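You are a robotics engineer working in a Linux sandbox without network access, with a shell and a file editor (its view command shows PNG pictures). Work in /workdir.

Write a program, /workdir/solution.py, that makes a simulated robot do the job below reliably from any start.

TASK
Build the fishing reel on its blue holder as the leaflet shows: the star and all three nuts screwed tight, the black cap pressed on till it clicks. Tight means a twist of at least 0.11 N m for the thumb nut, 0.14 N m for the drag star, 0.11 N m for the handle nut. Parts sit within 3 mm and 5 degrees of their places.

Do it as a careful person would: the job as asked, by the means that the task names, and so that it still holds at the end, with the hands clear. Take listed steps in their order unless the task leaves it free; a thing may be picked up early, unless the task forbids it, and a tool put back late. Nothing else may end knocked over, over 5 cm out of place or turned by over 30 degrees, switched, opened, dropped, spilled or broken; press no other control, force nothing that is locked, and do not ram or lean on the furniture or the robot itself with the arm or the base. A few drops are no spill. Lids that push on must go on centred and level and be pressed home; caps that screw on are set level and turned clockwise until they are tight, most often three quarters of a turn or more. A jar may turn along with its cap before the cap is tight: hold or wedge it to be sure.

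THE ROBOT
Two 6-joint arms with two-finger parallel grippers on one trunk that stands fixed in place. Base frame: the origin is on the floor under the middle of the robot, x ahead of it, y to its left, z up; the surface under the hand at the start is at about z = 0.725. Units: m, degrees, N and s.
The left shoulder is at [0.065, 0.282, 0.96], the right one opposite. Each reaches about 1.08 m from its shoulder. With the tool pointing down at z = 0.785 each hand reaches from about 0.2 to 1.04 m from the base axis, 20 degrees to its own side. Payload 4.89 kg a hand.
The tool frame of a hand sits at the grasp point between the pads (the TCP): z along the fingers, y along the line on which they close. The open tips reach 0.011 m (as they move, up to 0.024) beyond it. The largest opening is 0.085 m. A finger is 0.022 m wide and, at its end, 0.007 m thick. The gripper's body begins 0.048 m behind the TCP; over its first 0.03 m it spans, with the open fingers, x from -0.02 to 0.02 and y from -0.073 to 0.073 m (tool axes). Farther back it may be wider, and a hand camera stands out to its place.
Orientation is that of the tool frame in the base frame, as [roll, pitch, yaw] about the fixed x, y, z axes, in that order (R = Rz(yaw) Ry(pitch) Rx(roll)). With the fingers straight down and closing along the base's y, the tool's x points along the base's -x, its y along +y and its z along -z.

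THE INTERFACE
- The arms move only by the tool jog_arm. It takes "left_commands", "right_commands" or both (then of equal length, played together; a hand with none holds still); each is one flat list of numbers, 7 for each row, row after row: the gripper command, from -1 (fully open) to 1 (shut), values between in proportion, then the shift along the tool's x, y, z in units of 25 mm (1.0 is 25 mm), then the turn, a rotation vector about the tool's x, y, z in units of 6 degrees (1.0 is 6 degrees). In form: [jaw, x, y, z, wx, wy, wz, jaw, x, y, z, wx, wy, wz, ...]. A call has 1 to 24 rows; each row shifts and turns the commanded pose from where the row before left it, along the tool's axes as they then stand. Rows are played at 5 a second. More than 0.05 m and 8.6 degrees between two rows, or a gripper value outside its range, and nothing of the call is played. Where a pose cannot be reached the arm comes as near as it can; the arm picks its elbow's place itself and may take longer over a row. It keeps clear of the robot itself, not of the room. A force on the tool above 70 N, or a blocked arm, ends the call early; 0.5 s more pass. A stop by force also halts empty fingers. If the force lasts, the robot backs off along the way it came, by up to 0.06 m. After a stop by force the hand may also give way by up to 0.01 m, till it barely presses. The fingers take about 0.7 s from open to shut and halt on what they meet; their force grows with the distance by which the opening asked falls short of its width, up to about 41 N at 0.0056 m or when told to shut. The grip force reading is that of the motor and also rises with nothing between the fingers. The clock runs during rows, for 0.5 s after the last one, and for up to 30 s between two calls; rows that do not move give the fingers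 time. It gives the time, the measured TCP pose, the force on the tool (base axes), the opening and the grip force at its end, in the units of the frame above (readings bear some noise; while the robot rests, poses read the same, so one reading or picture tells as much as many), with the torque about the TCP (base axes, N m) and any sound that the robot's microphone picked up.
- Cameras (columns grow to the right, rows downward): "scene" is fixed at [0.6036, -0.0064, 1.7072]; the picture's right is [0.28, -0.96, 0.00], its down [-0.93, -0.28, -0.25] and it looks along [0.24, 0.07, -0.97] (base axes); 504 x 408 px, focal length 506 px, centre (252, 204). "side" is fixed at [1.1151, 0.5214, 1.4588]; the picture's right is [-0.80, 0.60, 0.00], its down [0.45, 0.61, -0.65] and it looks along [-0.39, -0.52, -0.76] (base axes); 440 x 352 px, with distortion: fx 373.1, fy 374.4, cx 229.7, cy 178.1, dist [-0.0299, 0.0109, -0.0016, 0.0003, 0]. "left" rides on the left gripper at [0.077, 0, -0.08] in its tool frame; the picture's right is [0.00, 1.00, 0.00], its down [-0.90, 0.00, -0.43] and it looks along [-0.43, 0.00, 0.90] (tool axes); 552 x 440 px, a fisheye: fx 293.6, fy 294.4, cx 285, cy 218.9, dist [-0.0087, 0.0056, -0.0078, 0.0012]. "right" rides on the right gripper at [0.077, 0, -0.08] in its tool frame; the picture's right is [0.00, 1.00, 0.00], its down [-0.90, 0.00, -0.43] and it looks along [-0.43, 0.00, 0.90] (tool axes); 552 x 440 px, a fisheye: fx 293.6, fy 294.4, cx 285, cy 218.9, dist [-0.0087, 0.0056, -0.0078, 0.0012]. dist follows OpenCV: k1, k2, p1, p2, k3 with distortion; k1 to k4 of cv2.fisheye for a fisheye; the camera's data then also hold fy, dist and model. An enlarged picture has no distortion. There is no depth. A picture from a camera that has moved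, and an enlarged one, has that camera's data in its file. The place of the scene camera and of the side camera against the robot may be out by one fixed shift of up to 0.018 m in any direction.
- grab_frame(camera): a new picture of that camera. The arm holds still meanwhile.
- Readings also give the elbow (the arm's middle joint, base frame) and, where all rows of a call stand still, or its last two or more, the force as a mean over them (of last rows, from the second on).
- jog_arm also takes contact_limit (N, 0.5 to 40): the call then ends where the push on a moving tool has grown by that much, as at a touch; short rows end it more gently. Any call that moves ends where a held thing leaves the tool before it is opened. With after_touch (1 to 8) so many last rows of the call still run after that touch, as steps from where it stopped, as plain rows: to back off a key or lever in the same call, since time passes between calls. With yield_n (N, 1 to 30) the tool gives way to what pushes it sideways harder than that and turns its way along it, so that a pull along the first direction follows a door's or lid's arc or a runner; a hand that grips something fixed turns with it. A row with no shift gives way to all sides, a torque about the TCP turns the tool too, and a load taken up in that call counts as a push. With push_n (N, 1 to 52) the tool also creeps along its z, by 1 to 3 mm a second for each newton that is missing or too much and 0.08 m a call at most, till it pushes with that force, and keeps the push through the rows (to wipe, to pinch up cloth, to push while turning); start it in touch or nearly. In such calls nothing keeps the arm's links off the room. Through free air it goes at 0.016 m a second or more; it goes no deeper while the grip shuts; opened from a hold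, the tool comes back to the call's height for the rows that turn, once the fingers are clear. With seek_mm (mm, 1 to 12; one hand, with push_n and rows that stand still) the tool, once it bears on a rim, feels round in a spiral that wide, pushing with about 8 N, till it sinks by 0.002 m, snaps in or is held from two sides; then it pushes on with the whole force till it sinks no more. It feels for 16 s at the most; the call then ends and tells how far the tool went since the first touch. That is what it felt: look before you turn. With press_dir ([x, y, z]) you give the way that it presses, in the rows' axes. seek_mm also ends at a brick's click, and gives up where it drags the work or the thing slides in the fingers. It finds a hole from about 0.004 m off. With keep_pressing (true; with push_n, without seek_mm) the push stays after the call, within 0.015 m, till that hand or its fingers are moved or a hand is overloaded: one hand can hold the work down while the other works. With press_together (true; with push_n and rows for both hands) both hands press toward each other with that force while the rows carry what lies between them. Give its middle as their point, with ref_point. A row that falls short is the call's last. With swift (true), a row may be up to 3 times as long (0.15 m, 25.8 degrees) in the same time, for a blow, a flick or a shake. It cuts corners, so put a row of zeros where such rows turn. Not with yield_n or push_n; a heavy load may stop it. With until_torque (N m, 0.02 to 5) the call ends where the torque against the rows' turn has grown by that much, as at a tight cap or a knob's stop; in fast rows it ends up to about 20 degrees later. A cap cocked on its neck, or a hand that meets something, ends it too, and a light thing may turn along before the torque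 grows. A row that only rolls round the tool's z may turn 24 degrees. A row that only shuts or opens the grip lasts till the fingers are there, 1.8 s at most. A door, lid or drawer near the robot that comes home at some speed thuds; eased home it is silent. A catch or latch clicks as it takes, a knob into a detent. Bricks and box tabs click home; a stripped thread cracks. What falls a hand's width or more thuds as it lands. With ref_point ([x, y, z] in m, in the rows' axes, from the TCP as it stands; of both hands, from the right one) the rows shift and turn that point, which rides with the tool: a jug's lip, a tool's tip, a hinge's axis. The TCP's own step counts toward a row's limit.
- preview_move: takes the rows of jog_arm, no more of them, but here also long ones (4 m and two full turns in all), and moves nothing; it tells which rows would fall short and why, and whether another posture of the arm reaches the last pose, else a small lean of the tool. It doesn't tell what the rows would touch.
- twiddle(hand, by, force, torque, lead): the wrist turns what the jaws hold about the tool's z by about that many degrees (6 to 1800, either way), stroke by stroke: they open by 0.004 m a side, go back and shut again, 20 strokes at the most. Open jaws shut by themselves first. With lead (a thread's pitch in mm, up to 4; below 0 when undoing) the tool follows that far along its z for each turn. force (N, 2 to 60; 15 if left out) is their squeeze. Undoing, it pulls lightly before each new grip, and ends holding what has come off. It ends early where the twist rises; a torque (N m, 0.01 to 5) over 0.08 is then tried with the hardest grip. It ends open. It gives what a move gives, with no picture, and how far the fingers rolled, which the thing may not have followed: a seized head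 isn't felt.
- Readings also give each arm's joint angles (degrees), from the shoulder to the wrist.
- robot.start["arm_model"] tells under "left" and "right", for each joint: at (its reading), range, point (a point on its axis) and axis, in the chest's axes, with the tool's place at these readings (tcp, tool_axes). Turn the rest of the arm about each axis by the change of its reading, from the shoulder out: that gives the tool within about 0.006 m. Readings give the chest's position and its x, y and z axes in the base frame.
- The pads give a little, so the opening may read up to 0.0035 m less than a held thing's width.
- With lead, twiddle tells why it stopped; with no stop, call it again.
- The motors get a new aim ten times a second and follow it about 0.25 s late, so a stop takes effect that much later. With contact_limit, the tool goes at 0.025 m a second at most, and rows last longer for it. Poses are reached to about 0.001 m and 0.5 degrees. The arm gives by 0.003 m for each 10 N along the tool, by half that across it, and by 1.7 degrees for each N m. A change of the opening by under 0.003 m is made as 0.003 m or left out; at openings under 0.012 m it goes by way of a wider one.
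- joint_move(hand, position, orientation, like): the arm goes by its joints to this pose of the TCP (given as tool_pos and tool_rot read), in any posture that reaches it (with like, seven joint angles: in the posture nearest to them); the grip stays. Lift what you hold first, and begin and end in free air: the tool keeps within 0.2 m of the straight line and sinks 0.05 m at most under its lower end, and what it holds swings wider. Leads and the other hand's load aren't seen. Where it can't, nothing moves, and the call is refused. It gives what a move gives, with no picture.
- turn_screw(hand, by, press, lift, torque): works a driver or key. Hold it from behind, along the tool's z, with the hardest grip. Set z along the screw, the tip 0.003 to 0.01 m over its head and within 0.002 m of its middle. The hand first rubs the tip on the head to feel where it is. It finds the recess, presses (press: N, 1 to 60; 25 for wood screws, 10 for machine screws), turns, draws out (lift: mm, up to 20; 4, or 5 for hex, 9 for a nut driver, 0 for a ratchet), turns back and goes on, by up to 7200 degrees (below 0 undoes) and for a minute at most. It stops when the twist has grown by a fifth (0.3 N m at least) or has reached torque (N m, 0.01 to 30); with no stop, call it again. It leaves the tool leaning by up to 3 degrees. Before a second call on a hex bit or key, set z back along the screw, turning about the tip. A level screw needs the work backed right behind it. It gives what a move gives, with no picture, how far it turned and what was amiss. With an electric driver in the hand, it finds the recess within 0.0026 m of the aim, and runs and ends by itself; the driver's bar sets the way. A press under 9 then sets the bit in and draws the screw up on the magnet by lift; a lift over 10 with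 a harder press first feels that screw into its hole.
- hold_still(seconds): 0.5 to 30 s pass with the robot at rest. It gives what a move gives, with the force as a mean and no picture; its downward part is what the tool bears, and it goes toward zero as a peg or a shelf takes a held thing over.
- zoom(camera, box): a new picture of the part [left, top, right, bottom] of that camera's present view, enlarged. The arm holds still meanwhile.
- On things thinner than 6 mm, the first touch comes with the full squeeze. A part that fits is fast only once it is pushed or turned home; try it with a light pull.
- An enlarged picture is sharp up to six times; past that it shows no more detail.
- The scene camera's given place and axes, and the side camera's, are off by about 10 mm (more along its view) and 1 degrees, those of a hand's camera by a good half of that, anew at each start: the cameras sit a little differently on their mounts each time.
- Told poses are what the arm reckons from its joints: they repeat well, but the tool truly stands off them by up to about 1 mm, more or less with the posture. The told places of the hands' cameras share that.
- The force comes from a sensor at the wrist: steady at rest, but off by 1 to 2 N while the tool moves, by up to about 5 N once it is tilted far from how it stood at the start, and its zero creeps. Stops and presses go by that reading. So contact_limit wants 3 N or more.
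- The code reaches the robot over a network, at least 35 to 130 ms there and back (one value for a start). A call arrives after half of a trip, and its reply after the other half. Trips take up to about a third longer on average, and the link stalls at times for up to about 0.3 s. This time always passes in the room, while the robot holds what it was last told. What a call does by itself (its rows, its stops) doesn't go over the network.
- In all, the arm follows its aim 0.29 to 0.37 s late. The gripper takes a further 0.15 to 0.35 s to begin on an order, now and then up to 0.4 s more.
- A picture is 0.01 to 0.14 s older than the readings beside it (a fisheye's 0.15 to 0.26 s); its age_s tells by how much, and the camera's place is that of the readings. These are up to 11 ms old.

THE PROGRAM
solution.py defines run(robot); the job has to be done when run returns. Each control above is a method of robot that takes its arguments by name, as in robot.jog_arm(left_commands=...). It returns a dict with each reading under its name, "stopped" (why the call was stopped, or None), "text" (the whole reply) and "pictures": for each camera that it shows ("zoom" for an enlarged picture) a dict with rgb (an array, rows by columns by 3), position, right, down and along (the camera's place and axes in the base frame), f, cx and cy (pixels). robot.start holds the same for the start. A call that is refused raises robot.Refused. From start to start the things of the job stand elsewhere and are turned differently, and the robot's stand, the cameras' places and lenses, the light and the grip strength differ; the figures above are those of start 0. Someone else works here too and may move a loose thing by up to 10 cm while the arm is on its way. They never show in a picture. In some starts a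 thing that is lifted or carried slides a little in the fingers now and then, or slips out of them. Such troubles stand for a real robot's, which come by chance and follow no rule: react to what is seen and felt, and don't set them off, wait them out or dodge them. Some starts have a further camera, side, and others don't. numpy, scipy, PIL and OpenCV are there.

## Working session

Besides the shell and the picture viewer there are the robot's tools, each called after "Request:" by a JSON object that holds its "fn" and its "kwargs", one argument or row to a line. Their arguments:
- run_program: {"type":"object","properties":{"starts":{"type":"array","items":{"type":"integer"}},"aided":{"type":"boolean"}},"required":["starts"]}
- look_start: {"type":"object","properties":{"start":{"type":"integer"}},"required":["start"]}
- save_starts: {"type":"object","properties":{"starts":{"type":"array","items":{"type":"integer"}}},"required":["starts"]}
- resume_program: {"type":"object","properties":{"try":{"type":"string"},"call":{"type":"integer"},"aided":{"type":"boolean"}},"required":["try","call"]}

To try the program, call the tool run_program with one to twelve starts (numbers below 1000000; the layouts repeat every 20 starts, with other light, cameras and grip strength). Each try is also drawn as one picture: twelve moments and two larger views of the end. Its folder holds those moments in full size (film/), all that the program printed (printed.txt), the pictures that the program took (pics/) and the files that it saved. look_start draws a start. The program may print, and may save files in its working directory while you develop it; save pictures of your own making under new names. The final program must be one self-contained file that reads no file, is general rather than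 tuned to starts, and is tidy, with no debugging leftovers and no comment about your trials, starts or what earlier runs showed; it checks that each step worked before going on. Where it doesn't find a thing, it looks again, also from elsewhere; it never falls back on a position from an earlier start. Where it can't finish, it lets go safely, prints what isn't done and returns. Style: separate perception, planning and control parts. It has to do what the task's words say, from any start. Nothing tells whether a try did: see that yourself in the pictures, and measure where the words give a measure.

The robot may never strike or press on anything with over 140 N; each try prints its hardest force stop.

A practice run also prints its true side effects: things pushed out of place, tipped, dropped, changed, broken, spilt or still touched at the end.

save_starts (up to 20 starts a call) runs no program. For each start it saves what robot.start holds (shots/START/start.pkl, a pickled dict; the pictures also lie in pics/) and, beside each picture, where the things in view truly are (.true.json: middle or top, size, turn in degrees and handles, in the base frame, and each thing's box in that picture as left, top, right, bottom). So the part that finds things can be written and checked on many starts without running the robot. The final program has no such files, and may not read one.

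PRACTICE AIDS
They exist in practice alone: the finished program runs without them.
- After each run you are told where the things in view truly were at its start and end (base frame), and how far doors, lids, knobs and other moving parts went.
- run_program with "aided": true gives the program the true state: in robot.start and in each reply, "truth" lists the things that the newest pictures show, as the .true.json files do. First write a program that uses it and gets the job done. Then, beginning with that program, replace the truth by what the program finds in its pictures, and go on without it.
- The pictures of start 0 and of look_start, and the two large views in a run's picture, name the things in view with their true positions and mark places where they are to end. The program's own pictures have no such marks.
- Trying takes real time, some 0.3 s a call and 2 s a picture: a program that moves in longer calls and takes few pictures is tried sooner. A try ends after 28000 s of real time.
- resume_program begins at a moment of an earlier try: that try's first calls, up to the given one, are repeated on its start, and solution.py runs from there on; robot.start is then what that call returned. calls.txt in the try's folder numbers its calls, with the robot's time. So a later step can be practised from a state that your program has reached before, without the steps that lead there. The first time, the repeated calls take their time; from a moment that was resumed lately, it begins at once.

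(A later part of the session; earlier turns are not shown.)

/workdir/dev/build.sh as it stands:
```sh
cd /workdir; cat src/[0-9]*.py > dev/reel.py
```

```bash
cd /workdir; sed -n 1,29p src/20_shapes.py; cat src/30_fit.py src/35_track.py src/37_anyhow.py
```

```text
# ----------------------------------------------------------------------------
# The robot's hand and the reel.  A part's frame has its origin in the middle
# of its foot, z up, and its axes along the holder's when it is fitted.
# ----------------------------------------------------------------------------

TABLE_Z = 725.0
BOARD_Z = 737.0
CENTRE = (0.0, 0.0)
DRIVE = (0.0, -24.0)
STUDS = ((-33.4, 5.9), (33.4, 5.9))
PILLARS = ((-20.0, -28.6), (20.0, -28.6))
LOBED = hull(circle(40.0), circle(23.0, *DRIVE))


def rod(radius, low, high, at=CENTRE, shows="top bottom sides", bevel=0.0):
    return Block(circle(radius, *at), low, high, shows, bevel)


def bore(radius, height, bevel, at=CENTRE):
    return [(*at, radius, height, 1, bevel), (*at, radius, 0.0, -1, bevel)]


def ring(radius, height, bevel, bore_radius, bore_bevel):
    return Shape([rod(radius, 0.0, height, bevel=bevel)], bore(bore_radius, height, bore_bevel))


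def star_point(degrees):


# ----------------------------------------------------------------------------
# Perception
# ----------------------------------------------------------------------------

FAINT_EDGE = 3.0     # grey levels per pixel at which an edge counts half


def sample(image, points):
    points = np.asarray(points, np.float32)
    flat = points.reshape(len(points), -1, 2)
    values = cv2.remap(image, flat[..., 0], flat[..., 1], cv2.INTER_LINEAR)
    return values.reshape(points.shape[:-1] + image.shape[2:])


class View:
    """A picture without distortion, the camera that took it, and what of the hand is in the way."""

    def __init__(self, rgb, f, centre, camera, hand=(), valid=None):
        self.rgb, self.f, self.centre, self.camera, self.hand = rgb, f, np.array(centre, float), camera, list(hand)
        self.valid = np.ones(rgb.shape[:2], np.uint8) if valid is None else valid
        self.valid = cv2.erode(self.valid, np.ones((7, 7)), borderValue=0)
        self.grains = {}

    @cached_property
    def gradients(self):
        smooth = cv2.GaussianBlur(self.rgb.astype(np.float32), (0, 0), 0.8)
        return [cv2.Sobel(smooth, -1, dx, 1 - dx, scale=1 / 8) * self.valid[..., None] for dx in (1, 0)]

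    def grain(self, blur):
        """The direction of the edge near each pixel as a vector of twice its angle, 1 long if it is clear."""
        blur = round(blur)
        if blur not in self.grains:
            gx, gy = self.gradients
            xx, yy, xy = (gx * gx).mean(2), (gy * gy).mean(2), (gx * gy).mean(2)
            grain = np.dstack([xx - yy, 2 * xy]) / (xx + yy + (1.5 * FAINT_EDGE) ** 2)[..., None]
            self.grains[blur] = cv2.GaussianBlur(grain, (0, 0), blur) * np.hypot(1, blur / 2) if blur else grain
        return self.grains[blur]

    def project(self, points):
        local = self.camera.inverse()(points)
        return self.centre + self.f * local[..., :2] / np.maximum(local[..., 2:], 1.0)

    def scale(self, point):
        """Pixels per millimetre at a point."""
        return self.f / max((point - self.camera.p) @ self.camera.R[:, 2], 1.0)

    def on_level(self, pixels, z):
        """Where the rays through pixels meet a level plane."""
        rays = at_height((np.atleast_2d(pixels) - self.centre) / self.f, 1.0) @ self.camera.R.T
        return self.camera.p + rays * ((z - self.camera.p[2]) / rays[:, 2:])

    def laid_on(self, other):
        """This picture as another camera in the same place has it, and the pixels that it fills there."""
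        mine, theirs = (np.array([(v.f, 0, v.centre[0]), (0, v.f, v.centre[1]), (0, 0, 1)]) @ v.camera.R.T for v in (self, other))
        rgb, valid = (cv2.warpPerspective(image, theirs @ np.linalg.inv(mine), other.valid.shape[::-1])
                      for image in (self.rgb, self.valid * 255))
        return rgb, valid == 255

    def shows(self, points, others=()):
        """Which points are in the picture and not hidden."""
        seen = sample(self.valid, self.project(points)) > 0
        for bodies, grown in ((others, -0.3), (self.hand, 0.6)):
            for body in bodies:
                if seen.any():
                    seen[seen] = ~body.hides(points[seen], self.camera.p, grown)
        return seen


class Contour:
    """The edges of a body that one view should show."""

    def __init__(self, view, body, others):
        points, directions = body.shape.edges(body.pose.inverse()(view.camera.p))
        seen = view.shows(body.pose(points), [body, *others])
        self.view, self.points = view, points[seen]
        self.share = seen.mean()
        self.scale = view.scale(body.middle)
        world = body.pose(self.points)
        self.pixels = view.project(world)
        tangents = unit(view.project(world + 0.1 * directions[seen] @ body.pose.R.T) - self.pixels)
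        self.normals = np.c_[-tangents[:, 1], tangents[:, 0]]

    def find_edges(self, reach):
        """Offsets (mm) and strengths of the picture's edges on a line across each point."""
        steps = np.arange(-reach * self.scale - 1, reach * self.scale + 1, 0.5)
        n = self.normals[:, None]
        lines = self.pixels[:, None] + steps[:, None] * n
        gx, gy = (sum(sample(g, lines + k * n[..., ::-1] * (1, -1)) for k in (-1.5, 0, 1.5)) / 3
                  for g in self.view.gradients)
        across, lengthwise = gx * n[..., :1] + gy * n[..., 1:], gx * n[..., 1:] - gy * n[..., :1]
        g = np.sqrt(np.maximum((across ** 2 - lengthwise ** 2).mean(2), 0))
        before, here, after = g[:, :-2], g[:, 1:-1], g[:, 2:]
        peak = (here > before) & (here >= after)
        fraction = np.where(peak, (after - before) / np.maximum(2 * (2 * here - before - after), 1e-6), 0)
        offsets = (steps[1:-1] + 0.5 * fraction) / self.scale
        return offsets, peak * here ** 2 / (here ** 2 + FAINT_EDGE ** 2)

    def slopes(self, body):
        """How each point moves across its edge (mm) as the body shifts (mm) and turns about its middle (degrees)."""
        world = body.pose(self.points)
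        moved = [self.view.project(world + 0.1 * axis) - self.pixels for axis in np.eye(3)]
        shift = np.stack([np.sum(m * self.normals, 1) for m in moved], 1) / (0.1 * self.scale)
        return np.c_[shift, np.radians(np.cross(world - body.middle, shift))]


def contours(views, body, others):
    found = [Contour(view, body, others) for view in views]
    return [c for c in found if len(c.points) >= 12]


def nudged(body, by):
    """The body shifted by by[:3] and turned by the rotation vector by[3:] about its middle."""
    R = Rotation.from_rotvec(by[3:], degrees=True).as_matrix()
    return body.at(Pose(R @ body.pose.R, R @ (body.pose.p - body.middle) + body.middle + by[:3]))


def grid(*spans, step=1.0):
    axes = [np.arange(-(s // step), s // step + 1) * step for s in spans]
    return np.stack(np.meshgrid(*axes, indexing="ij"), -1).reshape(-1, len(spans))


def search(views, body, others, spans, step=1.0, lenient=False):
    """Shifts a body by up to `spans` along x, y and z, to where its edges lie best on those of the pictures.

    A lenient search holds nothing against an edge that the picture's edges cross.
    """
    shifts = grid(*spans, step=step)
    total, weight = np.zeros(len(shifts)), 1e-9
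    for c in contours(views, body, others):
        view, pick = c.view, slice(None, None, 1 + len(c.points) // 110)
        local = np.float32(view.camera.inverse()(body.pose(c.points[pick])))
        nx, ny = np.float32(c.normals[pick].T)
        grain = view.grain(0.35 * step * c.scale)
        for first in range(0, len(shifts), 8000):
            moved = local + np.float32(shifts[first:first + 8000] @ view.camera.R)[:, None]
            found = sample(grain, view.centre + view.f * moved[..., :2] / moved[..., 2:])
            agreement = found[..., 0] * (nx * nx - ny * ny) + found[..., 1] * (2 * nx * ny)
            total[first:first + 8000] += c.share * np.mean(np.sqrt(np.clip(agreement, 0, 1)) if lenient else agreement, 1)
        weight += c.share
    best = np.argmax(total)
    return total[best] / weight, body.at(body.pose.shifted(shifts[best]))


def refine(views, body, others, doubt, expected=None, slack=0.9):
    """Fits a body's pose to the edges near it.

    `doubt` holds how far each of the six freedoms may be from `expected`.  Returns the
    share of the body's edges that the pictures confirm, and the fitted body.
    """
    expected, stiffness = expected or body, 1 / np.square(doubt)
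    support = 0.0
    for blur in (slack, slack / 2, 0.22):
        found = contours(views, body, others)
        if not found:
            return 0.0, body
        terms = [(c, c.slopes(body), *c.find_edges(3 * blur + 0.3)) for c in found]
        astray = np.r_[body.middle - expected.middle,
                       Rotation.from_matrix(body.pose.R @ expected.pose.R.T).as_rotvec(degrees=True)]
        by = np.zeros(6)
        for _ in range(6):
            normal, pull, matches = np.diag(stiffness), -stiffness * astray, []
            for c, slopes, offsets, strengths in terms:
                misses = offsets - (slopes @ by)[:, None]
                weights = strengths * np.exp(-0.5 * misses ** 2 / (blur ** 2 + (0.5 / c.scale) ** 2))
                matches.append(np.max(strengths * np.exp(-0.5 * misses ** 2 / (0.3 ** 2 + (0.7 / c.scale) ** 2)), 1))
                weights *= strengths ** 4
                weights *= 40 * min(c.scale, 5) / np.sqrt(60 * len(slopes)) / (weights.sum(1, keepdims=True) + 0.1)
                normal += slopes.T @ (slopes * weights.sum(1)[:, None])
                pull += slopes.T @ (weights * offsets).sum(1)
            by = np.linalg.solve(normal, pull)
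            support = np.concatenate(matches).mean()
        body = nudged(body, by)
    return support, body


RESTING = (2.0, 2.0, 0.8, 0.25, 0.25, 3.0)     # doubts about a part that stands where it is expected
LEANING = (4.0, 4.0, 4.0, 8.0, 8.0, 8.0)


def track(views, body, others, doubt, spans):
    """Fits a body near where it is expected; farther off or tilted only where that fits clearly better."""
    near = refine(views, body, others, doubt)
    found = search(views, body, others, spans, step=max(0.5, np.prod(np.add(spans, 0.5)) ** (1 / 3) / 9))[1]
    level = refine(views, found, others, doubt)
    askew = refine(views, found, others, (*np.multiply(doubt[:3], 2), 4.0, 4.0, 5.0), slack=1.5)
    return max((near, 0.0), (level, 0.04), (askew, 0.09), key=lambda fit: fit[0][0] - fit[1])[0]


def fit_mount(sightings, holder):
    """The camera's mount and the holder's pose, from pairs of a tool pose and the holder's pose in the camera."""
    marks = np.array([(x, y, 15.0) for x in (-42, 42) for y in (-42, 42)] + [(*at, 100.0) for at in STUDS])

    def unpack(x):
        mount = CAMERA_MOUNT @ Pose(Rotation.from_rotvec(x[3:6], degrees=True).as_matrix(), x[:3])
        return mount, nudged(holder, x[6:]).pose

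    def misses(x):
        mount, pose = unpack(x)
        found = [x / (8, 8, 10, 1, 1, 1, 20, 20, 20, 0.15, 0.15, 5), [(pose.p[2] - BOARD_Z) / 0.7]]
        for tool, seen in sightings:
            rays, miss = unit(seen(marks)), ((tool @ mount).inverse() @ pose)(marks) - seen(marks)
            found.append((miss - 0.8 * rays * np.sum(miss * rays, 1, keepdims=True)).ravel() / 0.3)
        return np.concatenate(found)

    best = least_squares(misses, np.zeros(12), loss="soft_l1")
    return *unpack(best.x), 0.3 * np.sqrt(np.mean(best.fun[13:] ** 2))


@lru_cache(maxsize=None)
def ways_to_lie(kind):
    """The poses in which a part rests on a level top, each at one heading."""
    shape, level = SHAPES[kind], Relief(np.zeros((1, 1)))
    tipped = [turn((1, 0, 0), 178.0)] + [turn((1, 0, 0), 88.0) @ turn(UP, a) for a in np.arange(0, PERIODS.get(kind, 1), 45.0)]
    over, *lying = (dropped(Body(shape, Pose(R)), level).pose for R in tipped)
    lowest = min(pose(shape.centre)[2] for pose in lying)
    return [Pose()] + [pose for pose in lying if pose(shape.centre)[2] < lowest + 0.5] + [over] * (kind not in REVERSIBLE)


def at_all_headings(kind, poses):
    step = np.clip(220 / SHAPES[kind].radius, 5.0, 15.0)
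    return [placed(yaw=yaw) @ pose for pose in poses
            for yaw in np.arange(0, PERIODS.get(kind, 1) if abs(pose.R[2, 2]) > 0.998 else 360, step)]


def all_ways_up(kind):
    """Orientations of a part, so that any other is near to one of them."""
    twists = np.arange(0, PERIODS.get(kind, 1), max(15, PERIODS.get(kind, 1) / 12))
    return [Pose(Rotation.from_euler("ZYZ", (heading, tilt, twist), degrees=True).as_matrix())
            for tilt in range(0, 91 if kind in REVERSIBLE else 181, 18)
            for heading in np.arange(0, 360, 360 / max(1, round(20 * np.sin(np.radians(tilt))))) for twist in twists]


def turned_by(kind, a, b):
    """The angle between two poses of a part, as far as it can be seen."""
    return angle_between(a, b) if kind in PERIODS else (a.inverse() @ b).tilt


def narrow_down(views, kind, bodies, others, spans, step):
    """The few likeliest of many guesses, moved in ever finer steps; those that may not rise stay level."""
    for count, angle in ((20, 9.0), (12, 4.5), (8, 0.0)):
        kept = []
        for _, body in sorted((search(views, body, [], spans, step, lenient=True) for body in bodies), key=lambda fit: -fit[0]):
            if (len(kept) < count and all(turned_by(kind, body.pose, other.pose) > 11 for other in kept)
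                    and body.share_inside(others, step) < 0.05):
                kept.append(body)
        bodies = kept + [nudged(body, np.r_[0, 0, 0, sign * angle * axis])
                         for body in kept for axis in (body.pose.R.T if spans[2] else [UP]) for sign in (1, -1)]
        step = max(step / 2, 0.6)
        spans = 2.1 * step * np.sign(spans)
    return kept


def fit_anyhow(views, kind, foot, others, span):
    """Fits a part that lies any way up, within a span around a point of what bears it."""
    shape = SHAPES[kind]
    step = shape.radius / 9 + 0.2

    def guesses(poses, rise):
        bodies = (Body(shape, pose) for pose in poses)
        bodies = (body.at(body.pose.shifted(foot - (*body.middle[:2], body.corners[:, 2].min()))) for body in bodies)
        return narrow_down(views, kind, bodies, others, (span, span, rise), step)

    def judged(body, doubt, bonus=0.0):
        for slack in (0.7 + shape.radius / 15, 0.9):
            support, body = refine(views, body, others, doubt, slack=slack)
        support *= body.share_inside(others, 1.5) < 0.05
        return (support + bonus - 0.3) * sum(len(c.points) for c in contours(views, body, others)), support, body

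    def best(fits):
        return max(fits, key=lambda fit: fit[0], default=(-np.inf, 0.0, Body(shape, placed(*foot))))

    fit = best(judged(body, LEANING) for body in guesses(all_ways_up(kind), 5.1 * step))
    for size in (1.0, 0.5, 1.0):
        moves = size * np.kron(np.diag([min(step, 4.0), 20.0]), fit[2].pose.R.T)
        fit = best([fit] + [judged(nudged(fit[2], by), LEANING) for by in np.r_[moves, -moves]])
    resting = [search(views, body, others, (1.0, 1.0, 1.5), 0.5, lenient=True)[1]
               for body in guesses(at_all_headings(kind, ways_to_lie(kind)), 0.0)]
    return best([fit] + [judged(body, (3, 3, 0.8, 0.4, 0.4, 8), 0.05) for body in resting])[1:]
```

```bash
cd /workdir; cat src/40_survey.py; sh dev/build.sh; awk '{l=length($0)} l>120{a++} l>130{b++} END{print NR,a,b}' dev/reel.py; python3 -m pyflakes --version; python3 -m black --version; python3 -m pycodestyle --version; python3 -m ruff --version
```

```text
def top_view(view, image, corner, size, step=1.0):
    """An image of a view as laid on the level of a pose; rows run along the pose's x and columns along its y."""
    cells = np.float32(rectangle(0, 100, 0, 100))
    onto = cv2.getPerspectiveTransform(np.float32(view.project(corner(at_height(step * cells, 0.0)))), cells[:, ::-1].copy())
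    return cv2.warpPerspective(image, onto, size[::-1])


def find_holder(view, around, span):
    """The holder's rough place: a red disc in a blue square."""
    rgb, valid = (top_view(view, image, placed(*(around[:2] - span), BOARD_Z + 18), (int(span),) * 2, 2.0)
                  for image in (view.rgb, view.valid))
    valid = valid > 0
    r, g, b = np.moveaxis(np.log(np.float32(rgb) + 8), -1, 0)
    radius = 2.0 * np.hypot(*np.mgrid[-32:33, -32:33])
    red, blue = (np.maximum(0, cv2.filter2D(valid * (tint - np.median(tint[valid])), -1, area / area.sum())) for tint, area in
                 ((r - g, radius < 38), (b - (r + g) / 2, (radius > 42) & (radius < 56))))
    score = red * blue
    return placed(*(around[:2] - span + 2.0 * np.array(np.unravel_index(score.argmax(), score.shape))), BOARD_Z)


def fit_holder(view, rough):
    """The holder's pose as one view has it, starting from a rough place."""
    body = Body(HOLDER, rough)
    body = search([view], body, [], (18, 18, 24), 3.0)[1]
    body = search([view], body, [], (3, 3, 5), 0.7)[1]
    for slack in (2.0, 0.9):
        support, body = refine([view], body, [], (10, 10, 10, 1.5, 1.5, 3.0), slack=slack)
    return support, body.pose


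def fit_camera(view, board):
    """The true pose of a camera that looks down on the whole board."""
    rough = Body(Shape(BOARD.blocks + NEST.blocks + HOLDER.blocks[:3]), find_holder(view, board.pose.p, 120.0))
    fits = [search([view], rough.at(rough.pose @ placed(yaw=yaw)), [], (15, 15, 42), 3.0) for yaw in np.arange(-2, 2.1, 0.5)]
    body = max(fits, key=lambda fit: fit[0])[1]
    for slack in (4.0, 2.0, 0.9):
        support, body = refine([view], body, [], (20, 20, 20, 1.0, 1.0, 2.0), slack=slack)
    return support, board.pose @ body.pose.inverse() @ view.camera


def silhouette(view, bodies, margin=0.0):
    """The pixels that some bodies cover."""
    mask = np.zeros(view.valid.shape, np.uint8)
    for body in bodies:
        for b in body.shape.blocks:
            corners = body.pose(np.r_[at_height(b.outline, b.low), at_height(b.outline, b.high)])
            outline = cv2.convexHull(np.int32(np.clip(view.project(corners), -9999, 9999)))
            cv2.fillConvexPoly(mask, outline, 1)
            if margin:
                cv2.polylines(mask, [outline], True, 1, min(200, 1 + int(2 * margin * view.scale(body.middle))))
    return mask > 0


class Survey:
    """Searches one view of the table, by colour first and then by edges."""

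    def __init__(self, view, board):
        self.view, self.board = view, board
        self.scale = view.f / np.linalg.norm(view.camera.p - view.on_level(view.centre, BOARD_Z))
        self.tones = np.log(cv2.GaussianBlur(np.float32(view.rgb), (0, 0), 1.0) + 6)
        wood = silhouette(view, [board]) & ~silhouette(view, view.hand) & (view.valid > 0)
        r, g, b = np.moveaxis(self.tones - np.median(self.tones[wood], 0), -1, 0)
        self.paint, least = np.zeros_like(view.valid), np.full_like(g, np.inf)
        for number, (u, v, w) in enumerate(PAINTS.values()):
            miss = (r - g - u) ** 2 + (b - g - v) ** 2 + 0.09 * (g - w) ** 2
            self.paint[miss < least], least = number, np.minimum(miss, least)
        self.plain = (self.paint < 2) & (least < 0.04) & (view.valid > 0)

    def tint(self, shares):
        return np.float32([shares.get(name, 0.0) for name in PAINTS])[self.paint] * self.view.valid

    def clutter(self, bodies):
        """The cells of a relief that other things take up around the board, or that are out of sight."""
        free = self.plain | silhouette(self.view, [self.board, *bodies], 2.0)
        taken = 1 - top_view(self.view, np.uint8(free), placed(*Relief.ORIGIN, TABLE_Z), Relief.SIZE)
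        for operation, size in ((cv2.MORPH_OPEN, 5), (cv2.MORPH_CLOSE, 9), (cv2.MORPH_OPEN, 17)):
            taken = cv2.morphologyEx(taken, operation, np.ones((size, size)))
        return taken > 0

    def pegs(self, bodies):
        """Small things that stand on the board."""
        free = silhouette(self.view, [self.board]) & ~silhouette(self.view, bodies, 1.0) & (self.view.valid > 0)
        free = cv2.erode(np.float32(free), np.ones((5, 5)))
        warmth = free * (self.tones @ np.float32([2, -1, -1]))
        fine, coarse = (cv2.GaussianBlur(warmth, (0, 0), mm * self.scale) / (cv2.GaussianBlur(free, (0, 0), mm * self.scale) + 1e-3)
                        for mm in (1.1, 5.0))
        contrast = (fine - coarse) * cv2.erode(free, np.ones((3, 3)))
        peaks = (contrast == cv2.dilate(contrast, np.ones((int(9 * self.scale),) * 2))) & (contrast > 0.15)
        return [Body(PEG, placed(*p[:2], BOARD_Z)) for p in self.view.on_level(np.argwhere(peaks)[:, ::-1], BOARD_Z + 6)]

    def large_things(self):
        """The pixels of whatever is wider than any part."""
        taken = cv2.resize(np.uint8(~self.plain), None, fx=0.25 / self.scale, fy=0.25 / self.scale, interpolation=cv2.INTER_AREA)
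        taken = cv2.morphologyEx(taken, cv2.MORPH_CLOSE, disc(1))
        taken = cv2.dilate(cv2.erode(taken, disc(13), borderValue=1), disc(14))
        return cv2.resize(taken, self.plain.shape[::-1], interpolation=cv2.INTER_NEAREST) > 0

    def changes(self, earlier):
        """The pixels that are not as in an earlier view from the same place."""
        rgb, known = earlier.laid_on(self.view)
        difference = self.tones - np.log(cv2.GaussianBlur(np.float32(rgb), (0, 0), 1.0) + 6)
        changed = np.uint8((np.abs(difference - np.median(difference[known], 0)).max(2) > 0.18) | ~known)
        return cv2.morphologyEx(changed, cv2.MORPH_OPEN, disc(2)) > 0

    def spots(self, tint, kind, count):
        """The pixels at which patches of a colour and of about a part's size stand out most."""
        shrink = min(1.0, 12 / (np.ptp(SHAPES[kind].corners[:, 1]) * self.scale))
        small = cv2.resize(tint, None, fx=shrink, fy=shrink, interpolation=cv2.INTER_AREA)
        score = cv2.GaussianBlur(small, (0, 0), 3.5) - 1.5 * cv2.GaussianBlur(small, (0, 0), 8.0)
        peaks = np.argwhere((score == cv2.dilate(score, np.ones((7, 7)))) & (score > 0.015))
        return (peaks[np.argsort(-score[tuple(peaks.T)])[:count], ::-1] + 0.5) / shrink - 0.5

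    def likeness(self, body, tint, covered):
        """How well a body's outline holds a patch of its colour, with nothing but board and table around it."""
        inside, rim, around = (silhouette(self.view, [body], margin) & ~covered & (self.view.valid > 0) for margin in (0, 1, 4))
        around &= ~rim
        return tint[inside].sum() / (inside.sum() + 40) - 0.6 * (~self.plain[around]).sum() / (around.sum() + 40)

    def fit_at(self, kind, pixel, ground, others):
        """The fits of a standing part around a pixel."""
        shape, view, fits = SHAPES[kind], self.view, []
        perch = PERCHES.get(kind, 0.0)
        level = min(BOARD_Z, ground.under(view.on_level(pixel, BOARD_Z + shape.centre[2]))[0])
        span, step = 0.9 * shape.radius, max(0.8, shape.radius / 18)
        for pose in at_all_headings(kind, [Pose()]):
            centre = pose(shape.centre)
            body = Body(shape, pose.shifted(view.on_level(pixel, level + centre[2])[0] - centre))
            fits.append(search([view], body, others, (span, span, 0), step))
        for _, body in sorted(fits, key=lambda fit: -fit[0])[:3]:
            lying = [body] + [dropped(body, ground, bias) for bias in 4 * FACES[:36:9]]
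            for i, body in enumerate(lying):
                if all(angle_between(body.pose, other.pose) > 2 for other in lying[:i]):
                    if body.pose.tilt < 1 and body.pose.p[2] > BOARD_Z - 1:
                        body = body.at(body.pose.raised(perch))
                    body = search([view], body, others, (7, 7, 0), 0.8)[1]
                    yield refine([view], body, others, (3, 3, 0.2, 0.3, 0.3, 5), slack=1.5)

    def find(self, kinds, ground, others):
        """Standing parts of the given kinds, one for each entry where it is seen."""
        missing, found = list(kinds), []
        aside = self.large_things()
        for least in (0.45, 0.36, 0.28):
            known = others + [part.body for part in found]
            covered, fits = silhouette(self.view, known + self.view.hand, 0.8), []
            for kind in set(missing):
                tint = self.tint(COLOURS[kind]) * ~covered
                for pixel in self.spots(tint * ~aside, kind, 8 if SHAPES[kind].radius < 20 else 5):
                    near = [b for b in known if np.linalg.norm(self.view.project(b.middle) - pixel) < 140 * self.scale]
                    for support, body in self.fit_at(kind, pixel, ground, near):
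                        fits.append((support * self.likeness(body, tint, covered) - 0.04 * (body.pose.tilt > 30), kind, body))
            for score, kind, body in sorted(fits, key=lambda fit: -fit[0]):
                if score > least and kind in missing:
                    outline, taken = silhouette(self.view, [body]), silhouette(self.view, [part.body for part in found], 0.8)
                    if taken[outline].mean() < 0.6 and covered[outline].mean() < 0.85:
                        missing.remove(kind)
                        found.append(Part(kind, body))
        return found
2185 33 3
python3.13: No module named pyflakes
python3.13: No module named black
python3.13: No module named pycodestyle
python3.13: No module named ruff
```

View /workdir/runs/025_start137/o/0464_holder.jpg

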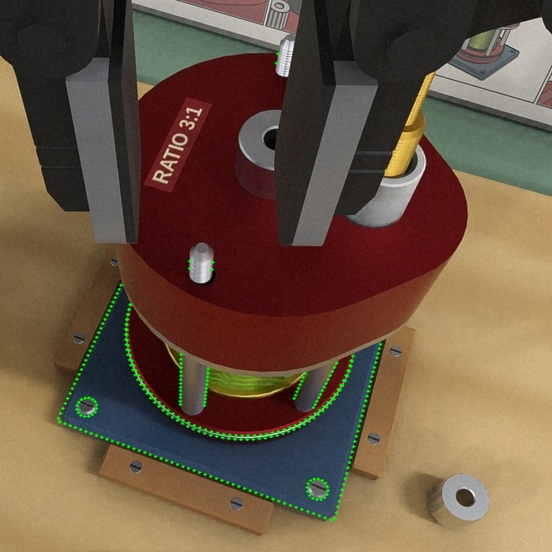

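View /workdir/runs/025_start137/o/0426_holder.jpg

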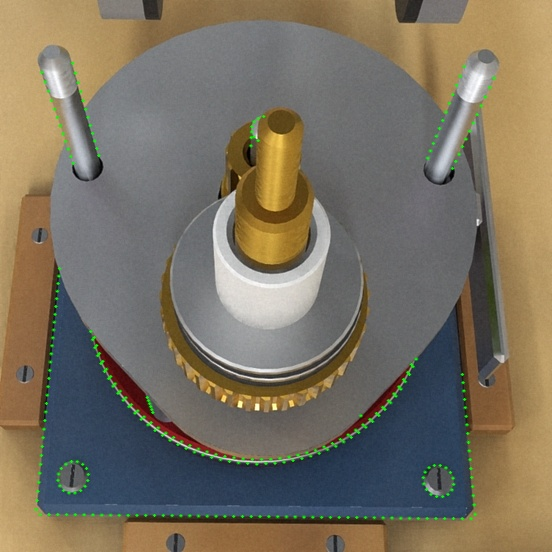

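```bash
cd /workdir; cp -r src src_bak_ctx10; cp solution.py dev/solution_025.py
awk 'length($0)>120{print FILENAME":"FNR": "$0}' src/*.py | cut -c1-175
```

```text
src/20_shapes.py:48:     "spool": Shape([rod(28.0, 0.0, 3.0, bevel=0.5), rod(26.0, 3.0, 43.0, shows="sides"), rod(28.0, 43.0, 46.0, bevel=0.5),
src/20_shapes.py:60:                    [(0, 0, 3.3, 41.0, 1, 0.4), (*DRIVE, 8.8, 30.0, 1, 0.0)] + [(*at, 2.9, 30.0, 1, 0.0) for at in STUDS]),
src/25_steps.py:36: TURNING_SITES = {kind: replace(SITES[kind][0], tips=tips) for kind, tips in (("thumb nut", 6.5), ("star", 2.0), ("handle nut", 6.0))}
src/25_steps.py:37: # Further sites for a part that has fallen over: the body of the cover, the faces of the plate, and the ends of a round part.
src/25_steps.py:40:     "plate": [Site(4.0, 16.0, 40.0, headings=(0, 180), cost=1.0, frame=placed(z=2.0, yaw=yaw) @ Pose(turn((1, 0, 0), -90)))
src/25_steps.py:42:     **{kind: [Site(SHAPES[kind].height, -7.0, 7.0, headings=(0, 180), cost=1.0, frame=SIDEWAYS.raised(SHAPES[kind].height / 2))]
src/25_steps.py:103: STEEL, DARK, BRASS = {"grey": 1.0, "black": 0.6}, {"black": 1.0, "grey": 0.6}, {"brass": 1.0, "gleam": 1.0, "braid": 0.6}
src/25_steps.py:106:     "carbon washer": DARK, "steel washer": STEEL, "sleeve": STEEL, "cover": {"red": 1.0}, "thumb nut": STEEL, "cap": DARK,
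src/30_fit.py:56:         mine, theirs = (np.array([(v.f, 0, v.centre[0]), (0, v.f, v.centre[1]), (0, 0, 1)]) @ v.camera.R.T for v in (self, other))
src/30_fit.py:140:             total[first:first + 8000] += c.share * np.mean(np.sqrt(np.clip(agreement, 0, 1)) if lenient else agreement, 1)
src/37_anyhow.py:7:     tipped = [turn((1, 0, 0), 178.0)] + [turn((1, 0, 0), 88.0) @ turn(UP, a) for a in np.arange(0, PERIODS.get(kind, 1), 45.0)]
src/37_anyhow.py:10:     return [Pose()] + [pose for pose in lying if pose(shape.centre)[2] < lowest + 0.5] + [over] * (kind not in REVERSIBLE)
src/37_anyhow.py:36:         for _, body in sorted((search(views, body, [], spans, step, lenient=True) for body in bodies), key=lambda fit: -fit[0]):
src/40_survey.py:6:     onto = cv2.getPerspectiveTransform(np.float32(view.project(corner(at_height(step * cells, 0.0)))), cells[:, ::-1].copy())
src/40_survey.py:17:     red, blue = (np.maximum(0, cv2.filter2D(valid * (tint - np.median(tint[valid])), -1, area / area.sum())) for tint, area in
src/40_survey.py:36:     fits = [search([view], rough.at(rough.pose @ placed(yaw=yaw)), [], (15, 15, 42), 3.0) for yaw in np.arange(-2, 2.1, 0.5)]
src/40_survey.py:87:         fine, coarse = (cv2.GaussianBlur(warmth, (0, 0), mm * self.scale) / (cv2.GaussianBlur(free, (0, 0), mm * self.scale) + 1e-3)
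src/40_survey.py:91:         return [Body(PEG, placed(*p[:2], BOARD_Z)) for p in self.view.on_level(np.argwhere(peaks)[:, ::-1], BOARD_Z + 6)]
src/40_survey.py:95:         taken = cv2.resize(np.uint8(~self.plain), None, fx=0.25 / self.scale, fy=0.25 / self.scale, interpolation=cv2.INTER_AREA)
src/40_survey.py:117:         inside, rim, around = (silhouette(self.view, [body], margin) & ~covered & (self.view.valid > 0) for margin in (0, 1, 4))
src/40_survey.py:152:                         fits.append((support * self.likeness(body, tint, covered) - 0.04 * (body.pose.tilt > 30), kind, body))
src/40_survey.py:155:                     outline, taken = silhouette(self.view, [body]), silhouette(self.view, [part.body for part in found], 0.8)
src/45_bench.py:32:         behind = cv2.dilate(np.uint8(clutter & (x > far) & (np.abs(y) < left + 30)), np.ones((1, 41))).cumsum(0, np.float32)
src/45_bench.py:110:         built = [Body(SHAPES[step.kind], self.holder.body.pose @ placed(*step.at, step.seat)) for step in LEAFLET[:last]]
src/45_bench.py:137:         support, holder = track(views, self.holder.body, self.bodies(self.holder), (1.5, 1.5, 0.7, 0.1, 0.1, 1.0), (5, 5, 0))
src/50_plan.py:21:     """The middle one of the wrist's joints, the direction to it from the first, and that of the arm, all from the shoulder."""
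src/50_plan.py:123:     for swing, extra, roll, distance in ((0, 0, 0, 200), (0, 0, -90, 140), (0, 0, 0, 140), (0, 0, 90, 140), (0, 25, 0, 140),
src/50_plan.py:224:                     found.append(Carry(cost + 0.5 * cramped + rolled / 900, side, site.width, grasp, place, site.top - site.tips + 4))
src/50_plan.py:266:             tool = pose @ site.frame @ Pose(R, (*site.at, (site.low + site.top) / 2) - (tip_depth(site.width) - 9) * R[:, 2])
src/50_plan.py:317:             found.append(Carry(cost + strain(side, goal @ grasp) + 0.05 * rank + swung / 600, side, site.width, grasp, goal))
src/50_plan.py:356:                 if carries(Part(part.kind, part.body.at(carry.goal)), bench.seat(step), period, step.drop, here, SIDES, LEANS):
src/60_control.py:48:         self.pose = Pose(Rotation.from_euler("xyz", value("tool_rot"), degrees=True).as_matrix(), 1e3 * value("tool_pos"))
src/70_job.py:300:             if turned and not self.examine(part, np.array([*part.body.middle[:2], BOARD_Z]), part.body.shape.radius / 2 + 6):
```

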